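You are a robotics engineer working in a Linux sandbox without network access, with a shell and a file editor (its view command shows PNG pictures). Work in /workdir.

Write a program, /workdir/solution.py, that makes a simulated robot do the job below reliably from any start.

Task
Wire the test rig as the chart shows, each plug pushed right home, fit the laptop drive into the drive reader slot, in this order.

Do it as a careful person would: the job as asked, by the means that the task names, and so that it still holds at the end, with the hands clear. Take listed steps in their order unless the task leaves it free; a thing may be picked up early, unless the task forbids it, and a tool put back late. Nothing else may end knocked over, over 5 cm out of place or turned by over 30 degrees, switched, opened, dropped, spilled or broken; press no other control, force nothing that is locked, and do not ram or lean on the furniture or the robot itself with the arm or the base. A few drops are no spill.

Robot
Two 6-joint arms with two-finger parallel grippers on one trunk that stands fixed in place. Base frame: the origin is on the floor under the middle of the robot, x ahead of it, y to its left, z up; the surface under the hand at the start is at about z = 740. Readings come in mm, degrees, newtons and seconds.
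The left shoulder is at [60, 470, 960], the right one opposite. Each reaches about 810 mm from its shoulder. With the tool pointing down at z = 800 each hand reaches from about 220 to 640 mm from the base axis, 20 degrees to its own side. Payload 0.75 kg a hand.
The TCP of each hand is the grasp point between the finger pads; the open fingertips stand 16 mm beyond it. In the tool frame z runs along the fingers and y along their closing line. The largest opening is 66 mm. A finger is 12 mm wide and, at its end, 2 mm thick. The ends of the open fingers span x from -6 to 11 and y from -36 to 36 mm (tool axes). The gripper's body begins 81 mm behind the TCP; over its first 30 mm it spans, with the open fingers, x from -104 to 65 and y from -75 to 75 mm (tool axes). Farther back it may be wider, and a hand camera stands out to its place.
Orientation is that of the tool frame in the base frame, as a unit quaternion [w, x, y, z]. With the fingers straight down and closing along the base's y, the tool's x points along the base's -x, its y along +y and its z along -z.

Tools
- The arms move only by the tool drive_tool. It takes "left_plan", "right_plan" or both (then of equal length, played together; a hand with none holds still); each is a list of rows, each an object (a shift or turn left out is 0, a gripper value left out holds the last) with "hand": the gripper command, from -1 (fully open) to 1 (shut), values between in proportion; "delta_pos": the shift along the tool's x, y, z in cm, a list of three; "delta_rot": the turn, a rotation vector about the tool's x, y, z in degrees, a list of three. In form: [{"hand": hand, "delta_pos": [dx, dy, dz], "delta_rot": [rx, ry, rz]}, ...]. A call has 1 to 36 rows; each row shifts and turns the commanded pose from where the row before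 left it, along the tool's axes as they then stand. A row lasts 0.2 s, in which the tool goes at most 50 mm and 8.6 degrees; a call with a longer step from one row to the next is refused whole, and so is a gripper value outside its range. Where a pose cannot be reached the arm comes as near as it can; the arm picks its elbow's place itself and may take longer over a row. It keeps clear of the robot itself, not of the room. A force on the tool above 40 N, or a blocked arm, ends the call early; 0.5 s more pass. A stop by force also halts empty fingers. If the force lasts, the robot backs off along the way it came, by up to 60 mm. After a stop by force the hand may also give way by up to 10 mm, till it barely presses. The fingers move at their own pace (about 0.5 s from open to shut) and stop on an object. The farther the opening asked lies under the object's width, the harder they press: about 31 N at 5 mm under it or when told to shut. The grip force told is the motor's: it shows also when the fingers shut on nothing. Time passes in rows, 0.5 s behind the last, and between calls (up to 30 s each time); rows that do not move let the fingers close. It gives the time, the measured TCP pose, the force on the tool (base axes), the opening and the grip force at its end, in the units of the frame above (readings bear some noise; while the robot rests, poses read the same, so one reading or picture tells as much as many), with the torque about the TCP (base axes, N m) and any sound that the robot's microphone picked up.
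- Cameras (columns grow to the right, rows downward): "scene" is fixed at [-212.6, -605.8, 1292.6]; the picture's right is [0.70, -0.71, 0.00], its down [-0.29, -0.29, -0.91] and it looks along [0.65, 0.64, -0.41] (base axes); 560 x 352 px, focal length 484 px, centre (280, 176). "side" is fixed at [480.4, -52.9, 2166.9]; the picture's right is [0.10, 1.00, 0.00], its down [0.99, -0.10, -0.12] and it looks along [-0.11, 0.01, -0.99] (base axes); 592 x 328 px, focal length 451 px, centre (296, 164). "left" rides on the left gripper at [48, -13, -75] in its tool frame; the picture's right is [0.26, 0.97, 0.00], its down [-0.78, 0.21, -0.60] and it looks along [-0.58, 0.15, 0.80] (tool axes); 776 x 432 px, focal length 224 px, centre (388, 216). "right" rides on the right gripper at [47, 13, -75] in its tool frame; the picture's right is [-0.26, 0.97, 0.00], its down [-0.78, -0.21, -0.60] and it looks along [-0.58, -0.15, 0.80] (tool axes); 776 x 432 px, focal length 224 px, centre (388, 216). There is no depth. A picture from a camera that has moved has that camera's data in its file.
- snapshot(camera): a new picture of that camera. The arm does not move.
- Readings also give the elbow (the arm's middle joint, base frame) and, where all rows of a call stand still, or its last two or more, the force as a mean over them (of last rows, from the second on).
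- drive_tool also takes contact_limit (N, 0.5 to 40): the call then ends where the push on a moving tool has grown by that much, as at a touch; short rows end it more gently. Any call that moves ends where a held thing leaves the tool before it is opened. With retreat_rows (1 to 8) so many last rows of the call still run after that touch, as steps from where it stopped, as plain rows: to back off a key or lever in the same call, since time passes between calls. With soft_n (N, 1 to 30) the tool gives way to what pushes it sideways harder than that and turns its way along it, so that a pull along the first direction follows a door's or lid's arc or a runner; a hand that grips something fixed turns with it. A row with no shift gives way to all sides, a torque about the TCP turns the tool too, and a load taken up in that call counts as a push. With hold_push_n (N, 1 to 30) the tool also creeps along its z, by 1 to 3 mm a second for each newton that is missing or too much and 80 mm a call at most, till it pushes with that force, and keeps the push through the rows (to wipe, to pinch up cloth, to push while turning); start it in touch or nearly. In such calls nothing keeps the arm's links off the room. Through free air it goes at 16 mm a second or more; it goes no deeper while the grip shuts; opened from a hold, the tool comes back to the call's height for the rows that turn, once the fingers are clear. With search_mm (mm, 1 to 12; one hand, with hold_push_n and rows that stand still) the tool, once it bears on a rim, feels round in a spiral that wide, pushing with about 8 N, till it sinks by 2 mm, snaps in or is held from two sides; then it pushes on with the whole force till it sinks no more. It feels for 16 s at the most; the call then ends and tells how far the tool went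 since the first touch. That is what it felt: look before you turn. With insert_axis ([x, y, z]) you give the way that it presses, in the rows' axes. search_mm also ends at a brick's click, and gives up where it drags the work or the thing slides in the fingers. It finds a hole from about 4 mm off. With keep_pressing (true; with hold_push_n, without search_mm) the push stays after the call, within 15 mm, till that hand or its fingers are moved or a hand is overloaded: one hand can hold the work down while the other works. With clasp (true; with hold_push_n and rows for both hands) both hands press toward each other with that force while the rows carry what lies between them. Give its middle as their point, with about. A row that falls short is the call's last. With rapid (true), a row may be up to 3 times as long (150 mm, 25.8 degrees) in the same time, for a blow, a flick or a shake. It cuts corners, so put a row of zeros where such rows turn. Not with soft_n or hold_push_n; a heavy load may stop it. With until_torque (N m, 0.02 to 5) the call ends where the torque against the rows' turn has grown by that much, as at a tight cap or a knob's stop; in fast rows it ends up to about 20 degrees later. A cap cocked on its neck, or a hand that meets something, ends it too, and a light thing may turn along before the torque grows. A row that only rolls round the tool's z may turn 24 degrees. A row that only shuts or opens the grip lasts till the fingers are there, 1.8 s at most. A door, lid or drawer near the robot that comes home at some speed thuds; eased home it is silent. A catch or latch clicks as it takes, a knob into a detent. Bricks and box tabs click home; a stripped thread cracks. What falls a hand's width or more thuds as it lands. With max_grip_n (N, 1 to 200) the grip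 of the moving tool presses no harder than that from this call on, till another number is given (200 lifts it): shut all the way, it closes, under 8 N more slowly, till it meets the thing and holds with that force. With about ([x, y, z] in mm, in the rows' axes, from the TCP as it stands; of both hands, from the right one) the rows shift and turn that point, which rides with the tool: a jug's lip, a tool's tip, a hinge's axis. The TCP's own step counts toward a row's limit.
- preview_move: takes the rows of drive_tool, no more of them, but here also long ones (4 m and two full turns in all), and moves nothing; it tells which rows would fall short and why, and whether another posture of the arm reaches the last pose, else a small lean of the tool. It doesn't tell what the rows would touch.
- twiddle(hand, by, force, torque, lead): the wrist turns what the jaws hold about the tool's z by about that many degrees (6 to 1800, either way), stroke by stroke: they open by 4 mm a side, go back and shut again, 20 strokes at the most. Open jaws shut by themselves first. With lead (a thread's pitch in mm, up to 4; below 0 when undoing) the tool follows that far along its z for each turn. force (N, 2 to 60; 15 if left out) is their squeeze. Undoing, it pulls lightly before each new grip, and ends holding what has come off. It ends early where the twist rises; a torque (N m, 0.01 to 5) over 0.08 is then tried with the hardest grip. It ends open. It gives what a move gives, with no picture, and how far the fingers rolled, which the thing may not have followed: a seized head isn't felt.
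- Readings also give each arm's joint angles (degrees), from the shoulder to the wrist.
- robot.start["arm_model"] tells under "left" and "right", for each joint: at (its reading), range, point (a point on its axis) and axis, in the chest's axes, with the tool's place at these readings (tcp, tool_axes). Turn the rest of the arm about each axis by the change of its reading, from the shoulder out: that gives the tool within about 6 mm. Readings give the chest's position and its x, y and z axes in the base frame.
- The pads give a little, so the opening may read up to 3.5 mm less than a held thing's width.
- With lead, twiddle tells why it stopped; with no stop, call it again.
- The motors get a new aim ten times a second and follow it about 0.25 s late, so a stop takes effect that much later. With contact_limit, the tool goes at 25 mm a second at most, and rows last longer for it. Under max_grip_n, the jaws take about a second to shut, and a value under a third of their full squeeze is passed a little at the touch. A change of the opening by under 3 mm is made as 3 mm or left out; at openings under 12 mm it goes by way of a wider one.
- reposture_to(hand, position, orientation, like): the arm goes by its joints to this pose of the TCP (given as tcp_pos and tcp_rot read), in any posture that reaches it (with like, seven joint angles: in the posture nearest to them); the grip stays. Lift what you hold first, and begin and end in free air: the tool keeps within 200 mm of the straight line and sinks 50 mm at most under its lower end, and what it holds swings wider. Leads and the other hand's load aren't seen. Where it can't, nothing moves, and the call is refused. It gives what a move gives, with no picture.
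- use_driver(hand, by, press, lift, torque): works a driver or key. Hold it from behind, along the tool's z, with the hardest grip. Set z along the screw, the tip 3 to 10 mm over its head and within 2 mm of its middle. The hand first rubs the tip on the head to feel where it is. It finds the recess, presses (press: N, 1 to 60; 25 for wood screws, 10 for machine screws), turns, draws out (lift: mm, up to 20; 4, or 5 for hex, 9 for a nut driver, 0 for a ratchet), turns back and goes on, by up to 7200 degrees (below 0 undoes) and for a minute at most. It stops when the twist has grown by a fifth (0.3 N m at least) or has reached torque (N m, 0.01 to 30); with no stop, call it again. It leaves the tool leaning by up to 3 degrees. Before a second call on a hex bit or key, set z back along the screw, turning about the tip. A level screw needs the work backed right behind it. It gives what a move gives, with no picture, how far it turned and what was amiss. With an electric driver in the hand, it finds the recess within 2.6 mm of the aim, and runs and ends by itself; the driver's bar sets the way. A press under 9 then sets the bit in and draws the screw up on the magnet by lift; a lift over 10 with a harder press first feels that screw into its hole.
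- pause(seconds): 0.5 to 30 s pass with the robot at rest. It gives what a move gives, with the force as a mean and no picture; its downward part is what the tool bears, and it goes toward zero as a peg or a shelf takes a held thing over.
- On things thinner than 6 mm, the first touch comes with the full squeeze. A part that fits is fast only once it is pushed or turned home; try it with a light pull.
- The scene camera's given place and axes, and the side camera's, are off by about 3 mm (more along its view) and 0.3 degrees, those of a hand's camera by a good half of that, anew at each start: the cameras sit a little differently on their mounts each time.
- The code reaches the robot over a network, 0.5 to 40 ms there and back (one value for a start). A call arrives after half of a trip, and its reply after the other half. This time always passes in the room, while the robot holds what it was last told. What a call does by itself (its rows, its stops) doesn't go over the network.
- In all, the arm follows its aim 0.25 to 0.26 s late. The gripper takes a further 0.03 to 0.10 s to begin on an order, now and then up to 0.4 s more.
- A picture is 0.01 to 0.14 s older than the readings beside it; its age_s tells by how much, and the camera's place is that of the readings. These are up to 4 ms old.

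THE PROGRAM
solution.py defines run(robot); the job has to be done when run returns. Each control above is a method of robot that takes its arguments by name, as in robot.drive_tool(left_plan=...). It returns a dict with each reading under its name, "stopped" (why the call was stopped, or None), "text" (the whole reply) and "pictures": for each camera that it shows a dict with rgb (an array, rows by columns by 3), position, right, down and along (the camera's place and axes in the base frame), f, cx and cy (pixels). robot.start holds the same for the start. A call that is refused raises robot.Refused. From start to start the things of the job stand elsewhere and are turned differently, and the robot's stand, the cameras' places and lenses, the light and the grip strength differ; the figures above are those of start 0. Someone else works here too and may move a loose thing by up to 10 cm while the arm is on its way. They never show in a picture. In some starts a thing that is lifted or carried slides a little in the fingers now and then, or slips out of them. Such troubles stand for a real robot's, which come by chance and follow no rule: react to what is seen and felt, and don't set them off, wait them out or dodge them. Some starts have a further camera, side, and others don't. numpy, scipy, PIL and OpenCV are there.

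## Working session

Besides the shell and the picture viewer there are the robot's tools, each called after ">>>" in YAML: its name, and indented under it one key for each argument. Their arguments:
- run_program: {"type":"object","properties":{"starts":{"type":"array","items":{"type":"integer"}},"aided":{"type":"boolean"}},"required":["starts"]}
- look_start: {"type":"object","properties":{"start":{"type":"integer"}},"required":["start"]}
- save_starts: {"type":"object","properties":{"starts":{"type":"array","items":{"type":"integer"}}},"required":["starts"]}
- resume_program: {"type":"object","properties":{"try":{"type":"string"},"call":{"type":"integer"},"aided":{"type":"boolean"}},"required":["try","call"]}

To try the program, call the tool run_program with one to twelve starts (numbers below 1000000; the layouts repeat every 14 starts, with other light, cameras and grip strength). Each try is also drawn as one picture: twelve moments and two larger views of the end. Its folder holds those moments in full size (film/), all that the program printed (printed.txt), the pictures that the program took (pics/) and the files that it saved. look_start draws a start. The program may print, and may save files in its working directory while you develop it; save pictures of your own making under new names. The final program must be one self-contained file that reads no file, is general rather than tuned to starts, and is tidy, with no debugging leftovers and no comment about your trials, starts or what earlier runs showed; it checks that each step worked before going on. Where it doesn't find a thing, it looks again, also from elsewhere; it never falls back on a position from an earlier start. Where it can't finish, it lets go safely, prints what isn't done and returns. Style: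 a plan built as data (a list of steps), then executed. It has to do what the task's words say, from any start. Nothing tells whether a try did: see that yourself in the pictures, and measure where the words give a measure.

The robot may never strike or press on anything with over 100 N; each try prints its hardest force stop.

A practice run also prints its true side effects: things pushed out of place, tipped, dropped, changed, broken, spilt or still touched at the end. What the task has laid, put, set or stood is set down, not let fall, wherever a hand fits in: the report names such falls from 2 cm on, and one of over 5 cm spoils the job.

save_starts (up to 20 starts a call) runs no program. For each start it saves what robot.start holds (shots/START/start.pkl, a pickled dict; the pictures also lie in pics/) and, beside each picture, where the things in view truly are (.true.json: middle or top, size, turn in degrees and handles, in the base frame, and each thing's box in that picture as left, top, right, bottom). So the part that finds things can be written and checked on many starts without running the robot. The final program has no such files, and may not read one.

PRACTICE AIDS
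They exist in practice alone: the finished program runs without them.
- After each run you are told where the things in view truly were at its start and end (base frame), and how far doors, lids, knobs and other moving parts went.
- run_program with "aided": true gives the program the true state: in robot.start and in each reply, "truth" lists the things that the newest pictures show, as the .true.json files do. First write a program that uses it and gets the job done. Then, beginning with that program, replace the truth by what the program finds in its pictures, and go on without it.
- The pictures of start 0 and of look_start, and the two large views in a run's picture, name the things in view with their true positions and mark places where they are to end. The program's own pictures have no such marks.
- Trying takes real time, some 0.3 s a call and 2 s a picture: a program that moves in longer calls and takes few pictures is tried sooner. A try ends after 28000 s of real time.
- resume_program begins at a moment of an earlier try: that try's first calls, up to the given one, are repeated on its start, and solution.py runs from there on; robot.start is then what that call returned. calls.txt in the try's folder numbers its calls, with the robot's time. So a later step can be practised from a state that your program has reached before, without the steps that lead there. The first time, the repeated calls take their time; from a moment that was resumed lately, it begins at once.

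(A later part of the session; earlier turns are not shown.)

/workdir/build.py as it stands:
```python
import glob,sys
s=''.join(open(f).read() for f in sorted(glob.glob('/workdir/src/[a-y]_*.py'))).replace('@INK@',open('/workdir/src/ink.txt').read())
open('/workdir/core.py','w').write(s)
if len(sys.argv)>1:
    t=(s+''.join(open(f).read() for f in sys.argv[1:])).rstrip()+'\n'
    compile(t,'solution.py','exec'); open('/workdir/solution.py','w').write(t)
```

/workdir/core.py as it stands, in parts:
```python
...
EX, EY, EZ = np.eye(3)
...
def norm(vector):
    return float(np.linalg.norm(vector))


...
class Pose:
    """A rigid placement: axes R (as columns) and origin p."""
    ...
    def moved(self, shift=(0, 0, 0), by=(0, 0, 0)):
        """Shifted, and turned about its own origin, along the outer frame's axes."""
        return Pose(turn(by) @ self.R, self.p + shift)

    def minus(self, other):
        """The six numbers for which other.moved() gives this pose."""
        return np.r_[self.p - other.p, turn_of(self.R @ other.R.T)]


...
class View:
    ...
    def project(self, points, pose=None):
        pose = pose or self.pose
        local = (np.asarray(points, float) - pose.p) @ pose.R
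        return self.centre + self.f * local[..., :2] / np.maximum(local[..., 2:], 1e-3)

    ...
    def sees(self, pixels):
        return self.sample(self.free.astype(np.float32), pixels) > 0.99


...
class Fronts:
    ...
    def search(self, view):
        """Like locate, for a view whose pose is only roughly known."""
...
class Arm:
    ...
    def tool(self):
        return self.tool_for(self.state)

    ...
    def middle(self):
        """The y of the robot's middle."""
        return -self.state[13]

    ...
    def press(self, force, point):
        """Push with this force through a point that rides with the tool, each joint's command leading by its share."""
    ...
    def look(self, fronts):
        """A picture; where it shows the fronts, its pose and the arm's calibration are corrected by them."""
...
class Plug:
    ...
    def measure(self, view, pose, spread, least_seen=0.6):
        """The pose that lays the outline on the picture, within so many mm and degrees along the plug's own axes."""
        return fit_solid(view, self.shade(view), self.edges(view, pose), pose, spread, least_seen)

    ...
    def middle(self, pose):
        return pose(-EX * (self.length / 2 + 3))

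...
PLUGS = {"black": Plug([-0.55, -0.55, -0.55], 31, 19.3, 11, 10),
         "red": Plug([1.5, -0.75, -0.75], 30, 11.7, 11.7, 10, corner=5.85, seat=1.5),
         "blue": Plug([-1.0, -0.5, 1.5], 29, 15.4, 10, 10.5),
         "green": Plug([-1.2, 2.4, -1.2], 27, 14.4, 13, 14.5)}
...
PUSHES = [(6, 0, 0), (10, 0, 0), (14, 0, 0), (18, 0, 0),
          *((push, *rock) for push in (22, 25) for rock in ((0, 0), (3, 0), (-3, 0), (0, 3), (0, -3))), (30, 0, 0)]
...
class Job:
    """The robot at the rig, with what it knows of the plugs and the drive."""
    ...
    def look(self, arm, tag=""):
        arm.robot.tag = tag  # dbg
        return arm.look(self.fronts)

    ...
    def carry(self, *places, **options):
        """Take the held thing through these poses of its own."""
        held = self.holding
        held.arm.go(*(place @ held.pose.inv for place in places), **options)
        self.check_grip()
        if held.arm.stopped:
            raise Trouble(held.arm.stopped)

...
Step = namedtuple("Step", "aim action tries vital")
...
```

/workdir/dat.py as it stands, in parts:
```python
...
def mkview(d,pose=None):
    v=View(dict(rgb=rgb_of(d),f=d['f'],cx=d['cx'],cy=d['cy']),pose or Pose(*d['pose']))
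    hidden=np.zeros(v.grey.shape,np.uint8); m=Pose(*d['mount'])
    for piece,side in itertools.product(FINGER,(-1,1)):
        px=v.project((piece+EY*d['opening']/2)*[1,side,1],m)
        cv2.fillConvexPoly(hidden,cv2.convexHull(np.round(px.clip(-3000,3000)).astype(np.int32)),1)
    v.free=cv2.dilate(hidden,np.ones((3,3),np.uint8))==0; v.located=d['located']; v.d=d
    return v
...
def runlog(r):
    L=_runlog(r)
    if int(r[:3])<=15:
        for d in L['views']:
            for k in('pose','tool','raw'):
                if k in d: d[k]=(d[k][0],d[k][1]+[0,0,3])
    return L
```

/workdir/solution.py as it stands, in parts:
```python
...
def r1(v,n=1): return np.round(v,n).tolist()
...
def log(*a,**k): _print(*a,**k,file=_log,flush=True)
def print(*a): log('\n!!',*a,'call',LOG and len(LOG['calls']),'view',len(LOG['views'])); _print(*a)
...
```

View /workdir/tmp/f.png

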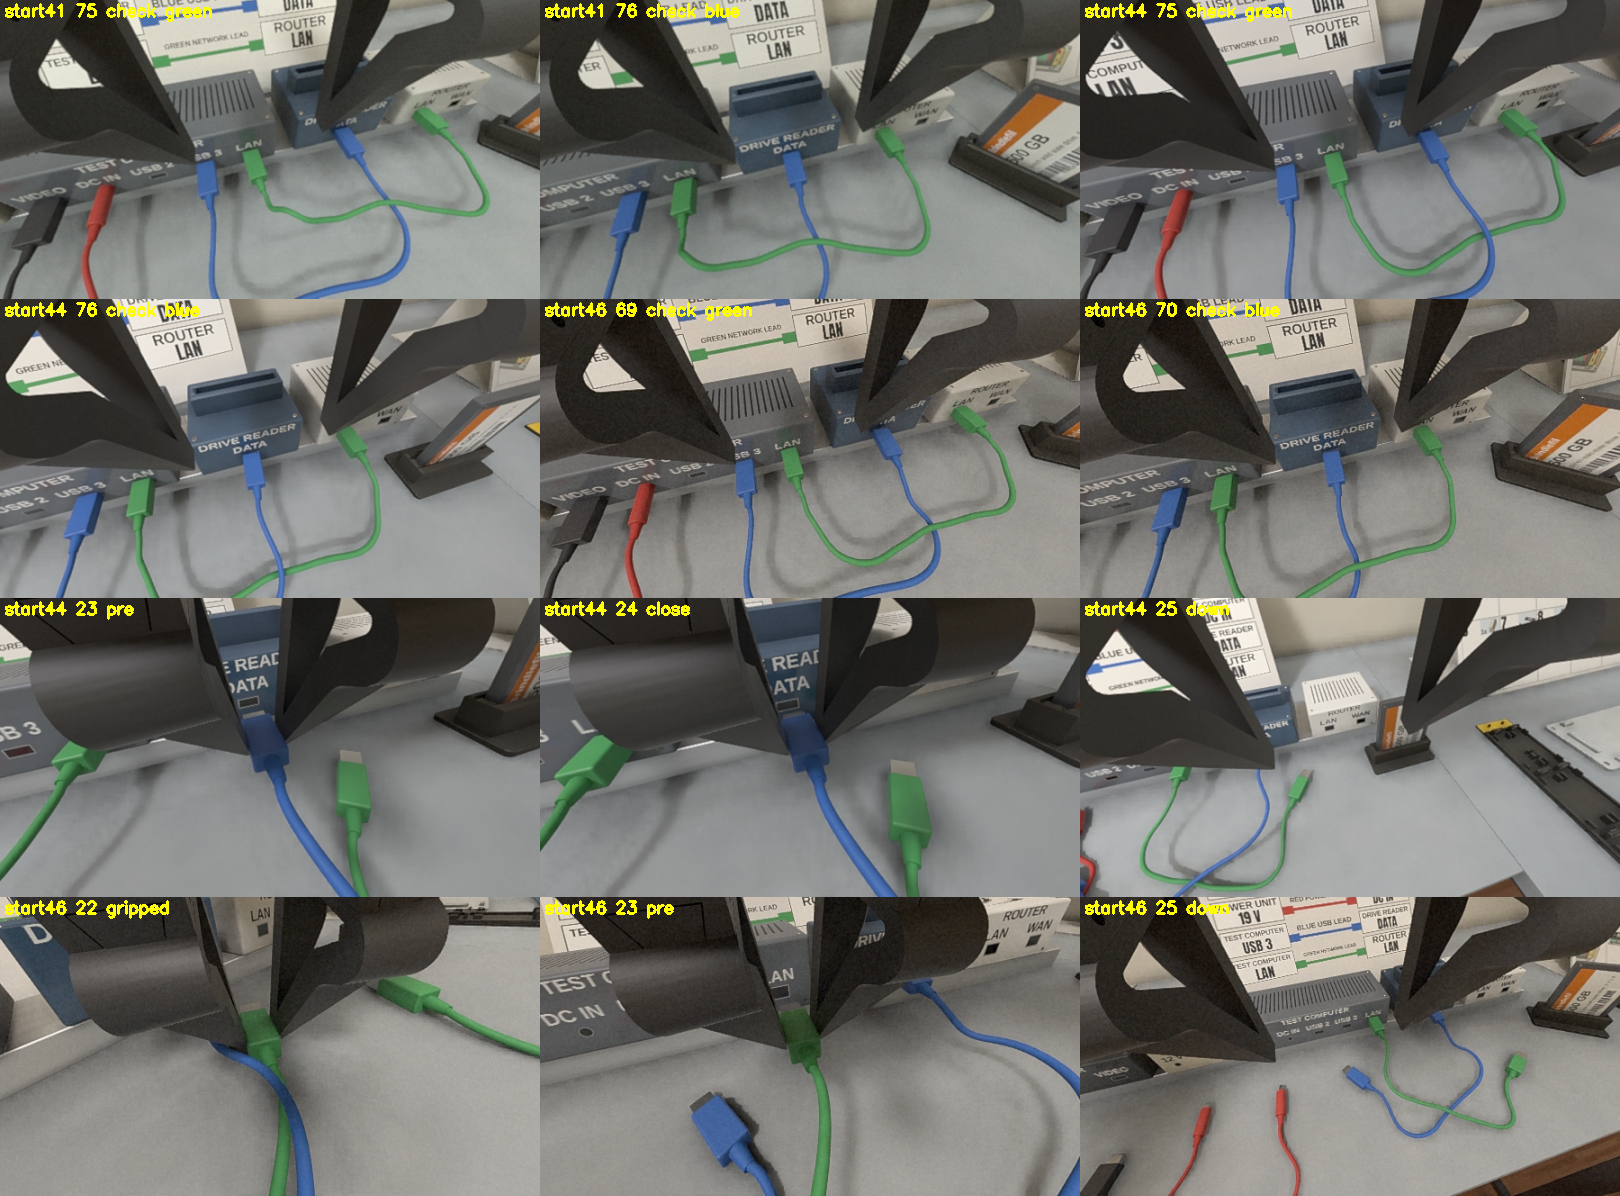

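```bash
cd /workdir && for s in 44 46; do awk '/^== blue 0/{f=1;print;next} /^==/{f=0} f' runs/023_start$s/log.txt | tr -d ',' | cut -c1-330; done; cat > an42.py <<'EOF'
from dat import *
import sys
for r,c,y in (('023_start44','blue',0),('023_start46','blue',0),('023_start41','green',96)):
    V=runlog(r)['views']; plug=PLUGS[c]; sk=Pose(p=[0,y,38]); print(r)
    for i,d in enumerate(V):
        if i<13 or not d['located']: continue
        v=mkview(d); px=v.project(plug.middle(sk))
        if not v.sees(px[None])[0] or norm(v.pose.p-sk.p)>260: continue
        s=plug.measure(v,sk,(3,.7,.7,1,2,2.5))
        if s.quality>.75: print(' ',i,d['tag'],d['side'],np.round(s.pose.minus(sk),1),'%.2f'%s.quality,round(norm(v.pose.p-sk.p)))
EOF
python an42.py
```

```text
== blue 0 [-58.6 124.2] 14 t=102 hazard [0.5 0.6] view 19
 grasp right cost -0.1 [-16.1 0.0 14.0] 25 48
 above [-0.3 0.4 -0.0 -0.1 -0.9 0.5] 0.73
 near [-0.6 0.4 0.0 0.6 -0.1 0.3] 1.00
 down [0.1 0.1 -0.5 -0.1 -0.0 0.7] grip 15.0
 draw out 30
  hold 1.00 [0.2 -0.2 0.5 -0.1 0.7 -0.6]   hold 1.00 [-0.1 -0.1 0.1 -0.1 -0.3 -0.3] 
  at [0.0 0.0] [-2.3 0.9 0.4] [-0.4 0.0 -1.2] > [1.2 1.0 0.2] 6 [1.7 0.5 -0.1] 7   10 [3.1 -0.1 -0.1] 19   14 [4.1 -0.3 -0.2] 22   18 [5.4 -0.2 -0.4] 22   22 [8.6 -0.5 -0.4] 22 snap 
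== blue 0 [-39.4 81.6] 3 t=58 hazard [0.0 1.7] view 13
 grasp right cost -0.1 [-16.1 0.0 14.0] 25 48
 above [-0.4 0.2 0.2 0.6 -0.8 0.3] 1.00
 near [-0.4 0.2 0.0 -0.5 -0.2 0.0] 0.99
 down [0.9 -0.4 -0.0 0.5 0.2 -0.4] grip 14.8
 draw out 10
  hold 1.00 [1.0 -0.3 -0.4 -0.3 0.3 -0.4]   hold 1.00 [-0.2 -0.0 0.2 -0.4 0.1 -0.1] 
  at [0.0 0.0] [-2.8 -1.4 -0.7] [-0.4 0.4 -0.5] > [1.2 1.0 0.2] 6 [2.7 0.5 0.2] 12   10 [3.6 0.3 -0.0] 20   14 [5.1 0.1 -0.1] 24   18 [7.2 0.2 0.3] 21   22 [10.6 -0.0 0.2] 24 snap 
023_start44
  26 green above right [-1.9  0.3  1.   0.2  1.5  0.2] 1.00 149
  30 close right [-1.3  0.9 -0.4 -1.8 -2.3 -3.3] 1.00 156
  32 close right [-1.5  0.9 -0.3 -1.8 -2.1 -3.1] 0.98 159
  39 close right [-0.7 -0.4  0.   1.7 -2.9 -4.2] 0.96 195
  74 check blue right [-1.   0.1 -0.3  0.5 -3.4 -3.8] 1.00 251
  75 check green right [-0.8  0.2 -0.4 -0.2 -3.2 -4.1] 1.00 221
  76 check blue right [-1.8  0.9  0.7  2.2  0.3 -4.6] 1.00 196
  77 check green right [-1.4  0.4  0.3 -0.  -2.3 -5.1] 1.00 211
023_start46
  26 blue above right [-1.2 -0.1 -0.5  1.5 -5.5 -2. ] 0.99 201
  29 pre right [-1.6 -0.2 -0.5  1.4 -4.5 -2.7] 0.91 209
  30 close right [-1.5 -0.2 -0.4  1.1 -4.6 -2.3] 1.00 201
  32 green above right [-4.7  1.   1.3 -0.  -1.9 -3.7] 1.00 162
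  35 pre right [-2.2  0.8 -0.3 -1.6 -3.2 -2.9] 1.00 171
  36 close right [-1.9  0.5 -0.1 -1.8 -4.4 -4.5] 0.99 159
  68 check blue right [-1.9  0.2 -0.6  0.3 -3.5 -3.3] 1.00 256
  69 check green right [-1.8  0.4 -0.7 -0.2 -3.1 -3.8] 1.00 226
  70 check blue right [-2.6  0.7  0.4  1.2  0.1 -3.7] 1.00 202
  71 check green right [-2.4  0.5  0.2  0.2 -2.6 -3.2] 0.98 218
023_start41
  20 blue above right [0.2 0.2 0.3 0.2 0.8 0.5] 1.00 194
  21 blue near right [0.  0.  0.4 0.2 0.9 0.4] 1.00 181
  23 pre right [-0.2 -0.1  0.3 -1.4  1.1  1.9] 0.96 169
  24 close right [ 0.   0.1  0.2 -1.3  0.5  1.7] 0.92 156
  37 pre left [-0.4 -0.8  0.2  0.8  0.8  4.8] 0.94 179
  38 pre left [-1.2 -0.5  0.4  1.5  1.   3.6] 0.96 181
  39 close left [-1.3 -0.5  0.4  1.9  0.5  4.3] 1.00 173
  40 pre left [-1.1 -0.4  0.3  1.5  0.8  4.2] 0.99 180
  41 close left [-1.  -0.6  0.3  1.6  0.5  4.9] 0.97 172
  42 pre left [-0.5 -1.   0.   1.1  1.   4.2] 0.95 180
  43 close left [-0.9 -0.8  0.1  1.6  0.6  4.6] 0.95 171
  56 pre left [-1.1 -0.5  0.3  1.3  1.6  4.4] 0.81 212
  72 check black left [-1.2 -0.6 -0.1  1.   0.   4.3] 0.99 251
  73 check red left [-1.1 -0.6  0.  -0.4 -0.5  3.8] 1.00 228
  74 check blue right [-1.2 -0.6  0.2 -0.2  0.4  3.1] 1.00 211
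  75 check green right [-1.2 -0.4  0.3  0.6  0.   2.9] 1.00 199
  76 check blue right [-1.2 -0.1  0.3 -0.1 -1.2  1.8] 1.00 217
  78 drive in slot left [-1.4 -0.2  0.6  1.2  0.7  3.3] 1.00 225
  82 drive held left [-1.1 -0.3  0.4  0.7  0.2  3.3] 1.00 224
  83 drive held left [-1.  -0.3  0.4  1.   0.5  3.3] 1.00 224
  84 drive held left [-0.7 -0.3  0.7  0.9  0.1  3.4] 1.00 223
  85 drive held left [-0.6 -0.3  0.5  1.1  0.3  3.3] 1.00 223
  86 drive in slot left [-1.2 -0.3  0.4  0.6  0.7  3.3] 1.00 226
```

```bash
cd /workdir && python - <<'EOF'
from dat import *
import re
for r in ('014_start0','015_start0','016_start0','017_start0','018_start0'):
    V=runlog(r)['views']; T=[d['truth'] for d in V if d.get('truth')]
    print(r,len(T))
    if T:
        for t in T[-8:-5]:
            print([{k:v for k,v in x.items() if k!='box'} for x in t if 'plug' in x['name']][:3]); break
import collections
S=collections.defaultdict(list)
for f in glob.glob('runs/02[0-3]_*/log.txt'):
    for m in re.finditer(r'check (\w+) (\S+) \[(.*?)\] (\S+)',open(f).read()):
        if float(m.group(4))>.6: S[m.group(1),m.group(2)].append(eval(m.group(3))+[int(f[5:8]),int(f.split('start')[1].split('/')[0])])
for k,v in sorted(S.items()):
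    v=np.array(v); print(k,len(v),'med',np.median(v[:,:6],0),'mad',1.48*np.median(abs(v-np.median(v,0)),0)[:6]); print('    x',np.sort(v[:,0])[:8],np.sort(v[:,0])[-3:],'yaw',np.sort(abs(v[:,5]))[-5:])
EOF
```

```text
014_start0 8
[{'name': 'black plug', 'centre': [475.0, 318.0, 745.0], 'size': [20.0, 11.0, 51.0], 'yaw': -113.0, 'tilt': 90, 'foot_top_z': [740.0, 751.0]}, {'name': 'black plug', 'centre': [439.0, 233.0, 745.0], 'size': [20.0, 11.0, 51.0], 'yaw': -113.0, 'tilt': 90, 'foot_top_z': [740.0, 751.0]}, {'name': 'red plug', 'centre': [446.0, 156.0, 746.0], 'size': [12.0, 12.0, 50.0], 'yaw': -118.0, 'tilt': 90, 'foot_top_z': [740.0, 752.0]}]
015_start0 8
[{'name': 'black plug', 'centre': [475.0, 318.0, 745.0], 'size': [20.0, 11.0, 51.0], 'yaw': -113.0, 'tilt': 90, 'foot_top_z': [740.0, 751.0]}, {'name': 'black plug', 'centre': [439.0, 233.0, 745.0], 'size': [20.0, 11.0, 51.0], 'yaw': -113.0, 'tilt': 90, 'foot_top_z': [740.0, 751.0]}, {'name': 'red plug', 'centre': [446.0, 156.0, 746.0], 'size': [12.0, 12.0, 50.0], 'yaw': -118.0, 'tilt': 90, 'foot_top_z': [740.0, 752.0]}]
016_start0 86
[{'name': 'black plug', 'centre': [482.0, 244.0, 778.0], 'size': [20.0, 11.0, 51.0], 'yaw': -89.0, 'tilt': 90, 'foot_top_z': [772.0, 784.0]}, {'name': 'black plug', 'centre': [455.0, 80.0, 748.0], 'size': [20.0, 11.0, 51.0], 'yaw': -120.0, 'tilt': 80, 'foot_top_z': [738.0, 758.0]}, {'name': 'red plug', 'centre': [484.0, 134.0, 778.0], 'size': [12.0, 12.0, 50.0], 'yaw': -90.0, 'tilt': 91, 'foot_top_z': [771.0, 784.0]}]Traceback (most recent call last):
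  File "<stdin>", line 4, in <module>
  File "/workdir/dat.py", line 33, in runlog
    L=_runlog(r)
  File "/workdir/tools.py", line 23, in runlog
    def runlog(r): return pickle.load(open(f'/workdir/runs/{r}/log.pkl','rb'))
                                      ~~~~^^^^^^^^^^^^^^^^^^^^^^^^^^^^^^^^^^^
FileNotFoundError: [Errno 2] No such file or directory: '/workdir/runs/017_start0/log.pkl'
```

```bash
cd /workdir && cat > chk.py <<'EOF'
import re,glob,collections,sys,numpy as np
np.set_printoptions(suppress=True,linewidth=200,precision=2)
S=collections.defaultdict(list)
for f in sum((glob.glob(f'runs/{a}*/log.txt') for a in sys.argv[1:]),[]):
    for m in re.finditer(r'check (\w+) (\S+) \[(.*?)\] (\S+)',open(f).read()):
        if float(m.group(4))>.6: S[m.group(1),m.group(2)].append(list(eval(m.group(3)))+[int(f[5:8]),int(f.split('start')[1].split('/')[0])])
for k,v in sorted(S.items()):
    v=np.array(v); print(k,len(v),'med',np.median(v[:,:6],0),'mad',1.48*np.median(abs(v-np.median(v,0)),0)[:6]); print('    x',np.sort(v[:,0])[:8],np.sort(v[:,0])[-3:],'yaw',np.sort(abs(v[:,5]))[-5:],'pitch',np.sort(abs(v[:,4]))[-3:])
EOF
python chk.py 020 021 022 023; grep -h "snap" runs/02[13]*/log.txt | python -c "
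import sys,re,collections
S=collections.defaultdict(list)
for l in sys.stdin:
    m=re.search(r'at \[(\S+),',l); p=re.findall(r' (\d+) \[([-\d.]+), ([-\d.]+), ([-\d.]+)\] (\d+) snap',l)
    if m and p: S[round(float(m.group(1)))].append(float(p[-1][1]))
for k in sorted(S): print(k,sorted(S[k]))
"
```

```text
('black', '264.0') 38 med [-0.5   0.2   0.    0.1  -0.05 -0.45] mad [0.15 0.3  0.15 0.15 0.3  0.3 ]
    x [-1.9 -1.4 -1.1 -1.1 -1.1 -1.1 -1.  -1. ] [-0.3 -0.2 -0.2] yaw [1.1 1.3 1.5 1.6 1.9] pitch [0.5 0.7 0.8]
('black', '440.0') 40 med [-0.6  -0.45  0.2  -0.5   0.6   0.55] mad [0.3  0.22 0.15 0.3  0.3  0.52]
    x [-1.5 -1.3 -1.3 -1.3 -1.3 -1.2 -1.2 -1.1] [-0.3 -0.3 -0.2] yaw [1.1 1.2 1.3 1.3 1.6] pitch [1.3 1.3 2.2]
('blue', '0.0') 39 med [-0.8  0.1  0.3  0.9  0.7 -0.5] mad [0.3  0.3  0.15 0.15 0.3  0.59]
    x [-3.3 -3.  -2.7 -2.5 -2.3 -2.3 -1.8 -1.8] [-0.5 -0.5 -0.3] yaw [ 4.5  4.8  6.5  6.5 10.8] pitch [1.  1.  1.1]
('blue', '138.0') 33 med [-0.8 -0.3  0.2  0.7  0.6  0. ] mad [0.15 0.15 0.15 0.15 0.15 0.44]
    x [-1.7 -1.6 -1.3 -1.2 -0.9 -0.9 -0.9 -0.9] [-0.6 -0.5 -0.4] yaw [0.7 0.8 1.  1.2 1.4] pitch [0.9 0.9 1. ]
('green', '-96.0') 35 med [-0.6  0.3  0.1  0.7  0.3 -0.5] mad [0.3  0.15 0.   0.15 0.15 0.3 ]
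    x [-1.7 -1.7 -1.7 -1.6 -1.4 -1.4 -1.4 -1.4] [-0.2 -0.   0.2] yaw [1.  1.4 1.4 1.6 2.4] pitch [0.5 0.7 0.8]
('green', '96.0') 34 med [-0.75 -0.3   0.1   0.5   0.4   0.3 ] mad [0.37 0.3  0.15 0.3  0.15 0.52]
    x [-2.9 -1.9 -1.7 -1.7 -1.7 -1.7 -1.6 -1.4] [-0.4 -0.3 -0.2] yaw [2.3 2.3 2.5 3.7 4.2] pitch [0.7 0.7 0.8]
('red', '222.0') 40 med [ 1.55  0.1  -0.1   0.   -0.35 -0.1 ] mad [0.67 0.15 0.15 0.15 0.37 0.44]
    x [0.4 0.6 0.7 0.8 0.9 0.9 0.9 1. ] [2.1 2.3 2.3] yaw [0.8 0.8 1.  1.5 1.6] pitch [0.8 0.8 0.9]
('red', '329.0') 39 med [ 1.   0.  -0.2  0.1 -0.5 -0.3] mad [0.44 0.15 0.   0.   0.3  0.59]
    x [0.2 0.3 0.5 0.6 0.6 0.7 0.7 0.8] [1.9 2.  2.1] yaw [0.9 1.  1.2 1.4 2.6] pitch [0.7 0.7 0.7]
-96 [11.9, 13.1, 13.4, 13.5, 13.5, 13.5, 13.6, 13.6, 13.7, 13.7, 14.1, 14.2, 14.4, 14.4, 14.5, 14.5, 14.6, 14.8, 15.2]
0 [8.6, 8.7, 8.9, 8.9, 9.4, 9.4, 9.5, 9.5, 9.6, 9.7, 9.8, 9.8, 9.8, 9.9, 9.9, 9.9, 9.9, 10.2, 10.2, 10.4, 10.6, 10.7, 10.9]
96 [12.7, 12.7, 13.2, 13.5, 13.6, 13.7, 13.8, 14.0, 14.0, 14.0, 14.1, 14.1, 14.2, 14.2, 14.3, 14.5, 14.7, 14.8, 14.8]
138 [7.9, 8.4, 8.5, 8.6, 8.8, 9.1, 9.2, 9.5, 9.5, 9.6, 9.6, 9.9, 10.0, 10.0, 10.0, 10.0, 10.1, 10.4, 10.7]
222 [9.2, 10.0, 10.1, 10.2, 10.3, 10.3, 10.4, 10.5, 10.5, 11.2, 11.2, 11.4, 11.5, 11.5, 11.5, 11.7, 12.2, 12.3, 12.8, 14.3]
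264 [8.2, 8.2, 9.2, 9.3, 9.3, 9.6, 9.6, 9.6, 9.7, 9.9, 9.9, 9.9, 10.0, 10.1, 10.3, 10.4, 10.5, 10.5, 10.7, 10.8, 10.9]
329 [9.2, 9.5, 9.5, 10.2, 10.3, 10.4, 10.5, 10.6, 10.7, 10.8, 10.8, 11.0, 11.2, 11.5, 11.6, 11.7, 11.7, 11.8, 12.0, 12.1]
440 [8.9, 9.4, 9.4, 9.5, 9.6, 9.6, 9.7, 9.7, 9.7, 9.8, 9.9, 10.0, 10.2, 10.3, 10.3, 10.3, 10.3, 10.5, 10.5, 10.5]
```

```bash
cd /workdir && python - <<'EOF'
import re,glob
rows=[]
for f in sorted(glob.glob('runs/02[0-3]*/log.txt')):
    t=open(f).read()
    for c,y in (('blue','0.0'),('green','96.0'),('green','-96.0'),('blue','138.0')):
        ins=[l for l in t.split('\n') if l.startswith(f'  at [{y},') and 'snap' in l]
        m=re.search(rf'check {c} {y} \[(.*?)\] (\S+)',t)
        if not ins or not m: continue
        ch=eval(m.group(1))
        if ch[0]>-1.35: continue
        l=ins[0]; p=re.findall(r' (\d+) \[([-\d.]+), ([-\d.]+), ([-\d.]+)\] (\d+)',l)
        order=' '.join(a[:3]+b for a,b in re.findall(r'== (\w+) (\S+) \[',t) if a in('blue','green'))
        rows.append((c,y,ch[0],f[5:16],ch[4:],l.split('] ')[2]+']',[f'{a[0]}:{a[1]}' for a in p[-2:]],p[-1][2:],order[:40]))
for r in sorted(rows): print(*r)
EOF
```

```text
blue 0.0 -2.8 020_start24 (-0.2, 0.1) [0.6, 0.2, 0.1] ['18:6.1', '22:10.2'] ('-0.4', '0.1', '28') gre-96.0 blu0.0 blu138.0 gre96.0
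blue 0.0 -2.5 023_start46 (0.1, -3.5) [-0.4, 0.4, -0.5] ['18:7.2', '22:10.6'] ('-0.0', '0.2', '24') blu0 gre96 blu138 gre-96
blue 0.0 -1.8 023_start44 (0.6, -3.9) [-0.4, 0.0, -1.2] ['18:5.4', '22:8.6'] ('-0.5', '-0.4', '22') gre96 blu0 gre-96 blu138
blue 138.0 -1.7 023_start43 (1.0, 1.4) [0.0, -1.2, -0.7] ['18:5.4', '22:8.5'] ('-0.7', '-0.0', '21') blu138 gre96 blu0 gre-96
blue 138.0 -1.6 023_start49 (0.7, 0.2) [-0.4, 0.9, 0.2] ['22:5.2', '22:7.9'] ('0.3', '0.5', '20') blu0 gre96 gre-96 blu138
green -96.0 -1.7 021_start24 (0.3, -0.9) [-0.2, 0.2, 0.5] ['22:9.3', '22:11.9'] ('0.0', '0.1', '22') gre-96 blu0 gre96 gre96 gre96 gre96 gre9
green -96.0 -1.4 020_start24 (0.2, -2.4) [0.6, 0.6, -0.2] ['22:9.0', '22:11.6'] ('-0.2', '0.3', '20') gre-96.0 blu0.0 blu138.0 gre96.0
green 96.0 -1.6 023_start45 (0.4, -0.5) [0.2, 1.3, -0.2] ['22:11.8', '22:13.6'] ('0.3', '0.4', '22') gre96 blu0 blu138 gre-96 gre-96 gre-96 g
green 96.0 -1.4 021_start36 (0.4, 0.5) [0.1, 0.8, -0.2] ['18:9.4', '22:12.7'] ('0.1', '-0.0', '22') blu138 gre96 blu0 gre-96
green 96.0 -1.4 023_start41 (0.6, 2.5) [1.0, 0.8, -0.3] ['22:13.1', '25:14.7'] ('-0.2', '0.3', '36') gre96 blu0 gre-96 blu138 gre-96
```

```bash
cd /workdir && cat > src/t_exp.txt <<'EOF'

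_push=Job.push_home
def seen(self,aim):
    held=self.holding; view=self.look(held.arm,'exp')
    s=held.plug.measure(view,held.now,(3,0.7,2,0.7,8,2),least_seen=0.4)
    return r1(s.pose.minus(aim)), round(s.quality,2)
def push_home(self,aim):
    arm, plug = self.holding.arm, self.holding.plug
    nose=self.holding.pose(EX*plug.nose); tail=self.holding.pose(-EX*45)
    home=False
    log('\n before',seen(self,aim))
    for push in PUSHES:
        arm.press(np.array(push,float),nose)
        log('  push',push,r1(arm.tool(nose)-aim.p),round(norm(arm.force)),arm.reply.get('heard'),seen(self,aim))
        if 'snap' in str(arm.reply.get('heard')): home=True; break
        if arm.stopped or push[0]>=14 and arm.tool(nose)[0]<2.5: break
    if home:
        self.n=getattr(self,'n',0)+1
        seq=[(0.1,0,0),(24,0,0),(30,0,0),(0.1,0,0)]
        seq+=[(-f,0,0) for f in (2,4,6,9,12,15,18,22,26)] if self.n%2 else [(0.1,3,0),(0.1,-3,0),(0.1,0,0),(0.1,6,0),(0.1,-6,0),(0.1,0,4),(0.1,0,0),(24,0,0),(0.1,0,0)]
        for f in seq:
            arm.press(np.array(f,float),nose if f[1]==f[2]==0 else tail)
            log('  then',f,r1(arm.tool(nose)-aim.p),round(norm(arm.force)),arm.reply.get('heard'),seen(self,aim))
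            if arm.tool(nose)[0]<3: home=False; break
    if not home:
        arm.press(EX*0.1,nose); self.carry(aim.moved([-20-plug.nose,0,0]),pace=4)
    return home
Job.push_home=push_home
def make_plan(job):
    return [Step("cal", job.calibrate, 2, True), Step("survey", job.survey, 2, False),*(Step("plug", job.wire_next, 1, False) for count in range(2))]
EOF
python build.py src/y_dbg.txt src/t_exp.txt && python -c "import solution" && echo ok
```

```text
ok
```

>>> run_program:
  starts: [44,46,51,48]
  aided: true

```text
start 44: the program ran to its end; ended at 282 s after 246 calls; force stops 5, the hardest at 40 N; side effects: none; picture: runs/024_start44/film.png
truly, at the start (base frame, mm): black video lead middle [379.0, 286.0, 743.0]; black plug middle [448.0, 340.0, 745.0], turned -84.0 degrees; black plug middle [458.0, 248.0, 745.0], turned -84.0 degrees; red power lead middle [381.0, 35.0, 743.0]; red plug middle [427.0, 110.0, 746.0], turned -63.0 degrees; red plug middle [469.0, 28.0, 746.0], turned -63.0 degrees; blue usb lead middle [341.0, -48.0, 743.0]; blue plug middle [402.0, 15.0, 745.0], turned -76.0 degrees; blue plug middle [425.0, -74.0, 745.0], turned -76.0 degrees; green network lead middle [379.0, -253.0, 743.0]; green plug middle [445.0, -193.0, 746.0], turned -78.0 degrees; green plug middle [464.0, -283.0, 746.0], turned -78.0 degrees; laptop drive middle [454.0, -381.0, 795.0], turned -90.0 degrees; drive reader slot top [541.0, -195.0, 811.0], turned -90.0 degrees; drive holder middle [454.0, -381.0, 753.0], turned -90.0 degrees
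truly, at the end (base frame, mm): black video lead middle [379.0, 286.0, 743.0]; black plug middle [448.0, 340.0, 745.0], turned -84.0 degrees; black plug middle [458.0, 248.0, 745.0], turned -84.0 degrees; red power lead middle [381.0, 34.0, 743.0]; red plug middle [427.0, 110.0, 746.0], turned -63.0 degrees; red plug middle [469.0, 27.0, 746.0], turned -62.0 degrees; blue usb lead middle [385.0, -132.0, 757.0]; blue plug middle [400.0, -10.0, 747.0], turned -35.0 degrees; blue plug middle [483.0, -195.0, 778.0], turned -91.0 degrees; green network lead middle [392.0, -148.0, 754.0]; green plug middle [486.0, -99.0, 778.0], turned -90.0 degrees; green plug middle [441.0, -239.0, 746.0], turned -122.0 degrees; laptop drive middle [454.0, -381.0, 795.0], turned -90.0 degrees; drive reader slot top [541.0, -195.0, 811.0], turned -90.0 degrees; drive holder middle [454.0, -381.0, 753.0], turned -90.0 degrees; battery shell middle [346.0, -545.0, 747.0], turned -2.0 degrees
Not done: the black lead in the monitor's VIDEO socket
Not done: the black lead in the test computer's VIDEO socket
Not done: the red lead in the power unit's 19 V socket
Not done: the red lead in the test computer's DC IN socket
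Not done: the blue lead in the test computer's USB 3 socket
Not done: the green lead in the router's LAN socket
Not done: the drive in the reader's slot

start 46: the program ran to its end; ended at 329 s after 289 calls; force stops 4, the hardest at 40 N; side effects: none; picture: runs/024_start46/film.png
truly, at the start (base frame, mm): black video lead middle [329.0, 289.0, 743.0]; black plug middle [411.0, 319.0, 745.0], turned -101.0 degrees; black plug middle [393.0, 229.0, 745.0], turned -101.0 degrees; red power lead middle [351.0, 98.0, 743.0]; red plug middle [428.0, 142.0, 746.0], turned -92.0 degrees; red plug middle [425.0, 50.0, 746.0], turned -92.0 degrees; blue usb lead middle [366.0, -73.0, 743.0]; blue plug middle [439.0, -22.0, 745.0], turned -87.0 degrees; blue plug middle [444.0, -114.0, 745.0], turned -87.0 degrees; green network lead middle [345.0, -213.0, 743.0]; green plug middle [435.0, -212.0, 746.0], turned -120.0 degrees; green plug middle [388.0, -291.0, 746.0], turned -120.0 degrees; laptop drive middle [435.0, -405.0, 795.0], turned -126.0 degrees; drive reader slot top [542.0, -195.0, 811.0], turned -90.0 degrees; drive holder middle [435.0, -405.0, 753.0], turned -126.0 degrees; wiring chart middle [722.0, -72.0, 873.0], turned -86.0 degrees
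truly, at the end (base frame, mm): black video lead middle [329.0, 289.0, 743.0]; black plug middle [411.0, 319.0, 745.0], turned -101.0 degrees; black plug middle [393.0, 229.0, 745.0], turned -101.0 degrees; red power lead middle [351.0, 98.0, 743.0]; red plug middle [428.0, 142.0, 746.0], turned -92.0 degrees; red plug middle [425.0, 50.0, 746.0], turned -92.0 degrees; blue usb lead middle [387.0, -143.0, 754.0]; blue plug middle [431.0, -55.0, 745.0], turned -58.0 degrees; blue plug middle [482.0, -194.0, 777.0], turned -92.0 degrees; green network lead middle [380.0, -145.0, 756.0]; green plug middle [487.0, -99.0, 778.0], turned -90.0 degrees; green plug middle [393.0, -259.0, 746.0], turned -150.0 degrees; laptop drive middle [435.0, -405.0, 795.0], turned -126.0 degrees; drive reader slot top [542.0, -195.0, 811.0], turned -90.0 degrees; drive holder middle [435.0, -405.0, 753.0], turned -126.0 degrees; battery shell middle [346.0, -545.0, 747.0], turned -2.0 degrees
Not done: the black lead in the monitor's VIDEO socket
Not done: the black lead in the test computer's VIDEO socket
Not done: the red lead in the power unit's 19 V socket
Not done: the red lead in the test computer's DC IN socket
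Not done: the blue lead in the test computer's USB 3 socket
Not done: the green lead in the router's LAN socket
Not done: the drive in the reader's slot

start 51: the program ran to its end; ended at 319 s after 259 calls; force stops 6, the hardest at 40 N; side effects: none; picture: runs/024_start51/film.png
truly, at the start (base frame, mm): black video lead middle [387.0, 153.0, 743.0]; black plug middle [431.0, 230.0, 745.0], turned -61.0 degrees; black plug middle [475.0, 149.0, 745.0], turned -61.0 degrees; red power lead middle [374.0, -48.0, 743.0]; red plug middle [449.0, -1.0, 746.0], turned -89.0 degrees; red plug middle [450.0, -93.0, 746.0], turned -89.0 degrees; blue usb lead middle [369.0, -219.0, 745.0]; blue plug middle [428.0, -142.0, 745.0], turned -75.0 degrees; blue plug middle [452.0, -231.0, 745.0], turned -75.0 degrees; green network lead middle [344.0, -336.0, 743.0]; green plug middle [386.0, -257.0, 746.0], turned -58.0 degrees; green plug middle [434.0, -335.0, 746.0], turned -58.0 degrees; laptop drive middle [400.0, -434.0, 795.0], turned -132.0 degrees; drive reader slot top [541.0, -245.0, 811.0], turned -90.0 degrees; drive holder middle [400.0, -434.0, 753.0], turned -132.0 degrees; wiring chart middle [711.0, -80.0, 873.0], turned -87.0 degrees
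truly, at the end (base frame, mm): black video lead middle [380.0, 62.0, 755.0]; black plug middle [406.0, 165.0, 745.0], turned -43.0 degrees; black plug middle [482.0, 19.0, 777.0], turned -90.0 degrees; red power lead middle [391.0, 34.0, 755.0]; red plug middle [484.0, 84.0, 778.0], turned -89.0 degrees; red plug middle [435.0, -63.0, 746.0], turned -129.0 degrees; blue usb lead middle [369.0, -219.0, 745.0]; blue plug middle [428.0, -142.0, 745.0], turned -75.0 degrees; blue plug middle [452.0, -231.0, 745.0], turned -75.0 degrees; green network lead middle [344.0, -336.0, 743.0]; green plug middle [386.0, -257.0, 746.0], turned -58.0 degrees; green plug middle [434.0, -335.0, 746.0], turned -58.0 degrees; laptop drive middle [400.0, -434.0, 795.0], turned -132.0 degrees; drive reader slot top [541.0, -245.0, 811.0], turned -90.0 degrees; drive holder middle [400.0, -434.0, 753.0], turned -132.0 degrees; caddy middle [417.0, 575.0, 755.0], turned -90.0 degrees
Not done: the black lead in the monitor's VIDEO socket
Not done: the red lead in the test computer's DC IN socket
Not done: the blue lead in the test computer's USB 3 socket
Not done: the blue lead in the drive reader's DATA socket
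Not done: the green lead in the test computer's LAN socket
Not done: the green lead in the router's LAN socket
Not done: the drive in the reader's slot

start 48: the program ran to its end; ended at 292 s after 264 calls; force stops 6, the hardest at 40 N; side effects: none; picture: runs/024_start48/film.png
truly, at the start (base frame, mm): black video lead middle [354.0, 210.0, 743.0]; black plug middle [409.0, 279.0, 745.0], turned -70.0 degrees; black plug middle [441.0, 193.0, 745.0], turned -70.0 degrees; red power lead middle [401.0, 30.0, 743.0]; red plug middle [478.0, 73.0, 746.0], turned -92.0 degrees; red plug middle [474.0, -19.0, 746.0], turned -92.0 degrees; blue usb lead middle [353.0, 2.0, 744.0]; blue plug middle [439.0, 20.0, 745.0], turned -109.0 degrees; blue plug middle [408.0, -66.0, 745.0], turned -110.0 degrees; green network lead middle [339.0, -220.0, 743.0]; green plug middle [398.0, -152.0, 746.0], turned -72.0 degrees; green plug middle [427.0, -239.0, 746.0], turned -72.0 degrees; laptop drive middle [428.0, -371.0, 795.0], turned -111.0 degrees; drive reader slot top [541.0, -195.0, 811.0], turned -90.0 degrees; drive holder middle [428.0, -371.0, 753.0], turned -111.0 degrees; battery shell middle [346.0, -545.0, 747.0], turned -2.0 degrees
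truly, at the end (base frame, mm): black video lead middle [354.0, 210.0, 743.0]; black plug middle [409.0, 279.0, 745.0], turned -70.0 degrees; black plug middle [441.0, 193.0, 745.0], turned -70.0 degrees; red power lead middle [401.0, 27.0, 743.0]; red plug middle [478.0, 73.0, 746.0], turned -91.0 degrees; red plug middle [474.0, -20.0, 746.0], turned -89.0 degrees; blue usb lead middle [389.0, -136.0, 756.0]; blue plug middle [409.0, -14.0, 745.0], turned -28.0 degrees; blue plug middle [484.0, -195.0, 778.0], turned -90.0 degrees; green network lead middle [379.0, -254.0, 756.0]; green plug middle [405.0, -156.0, 746.0], turned -46.0 degrees; green plug middle [487.0, -291.0, 778.0], turned -90.0 degrees; laptop drive middle [428.0, -371.0, 795.0], turned -111.0 degrees; drive reader slot top [541.0, -195.0, 811.0], turned -90.0 degrees; drive holder middle [428.0, -371.0, 753.0], turned -111.0 degrees; battery shell middle [346.0, -545.0, 747.0], turned -2.0 degrees
Not done: the black lead in the monitor's VIDEO socket
Not done: the black lead in the test computer's VIDEO socket
Not done: the red lead in the power unit's 19 V socket
Not done: the red lead in the test computer's DC IN socket
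Not done: the blue lead in the test computer's USB 3 socket
Not done: the green lead in the test computer's LAN socket
Not done: the drive in the reader's slot
```

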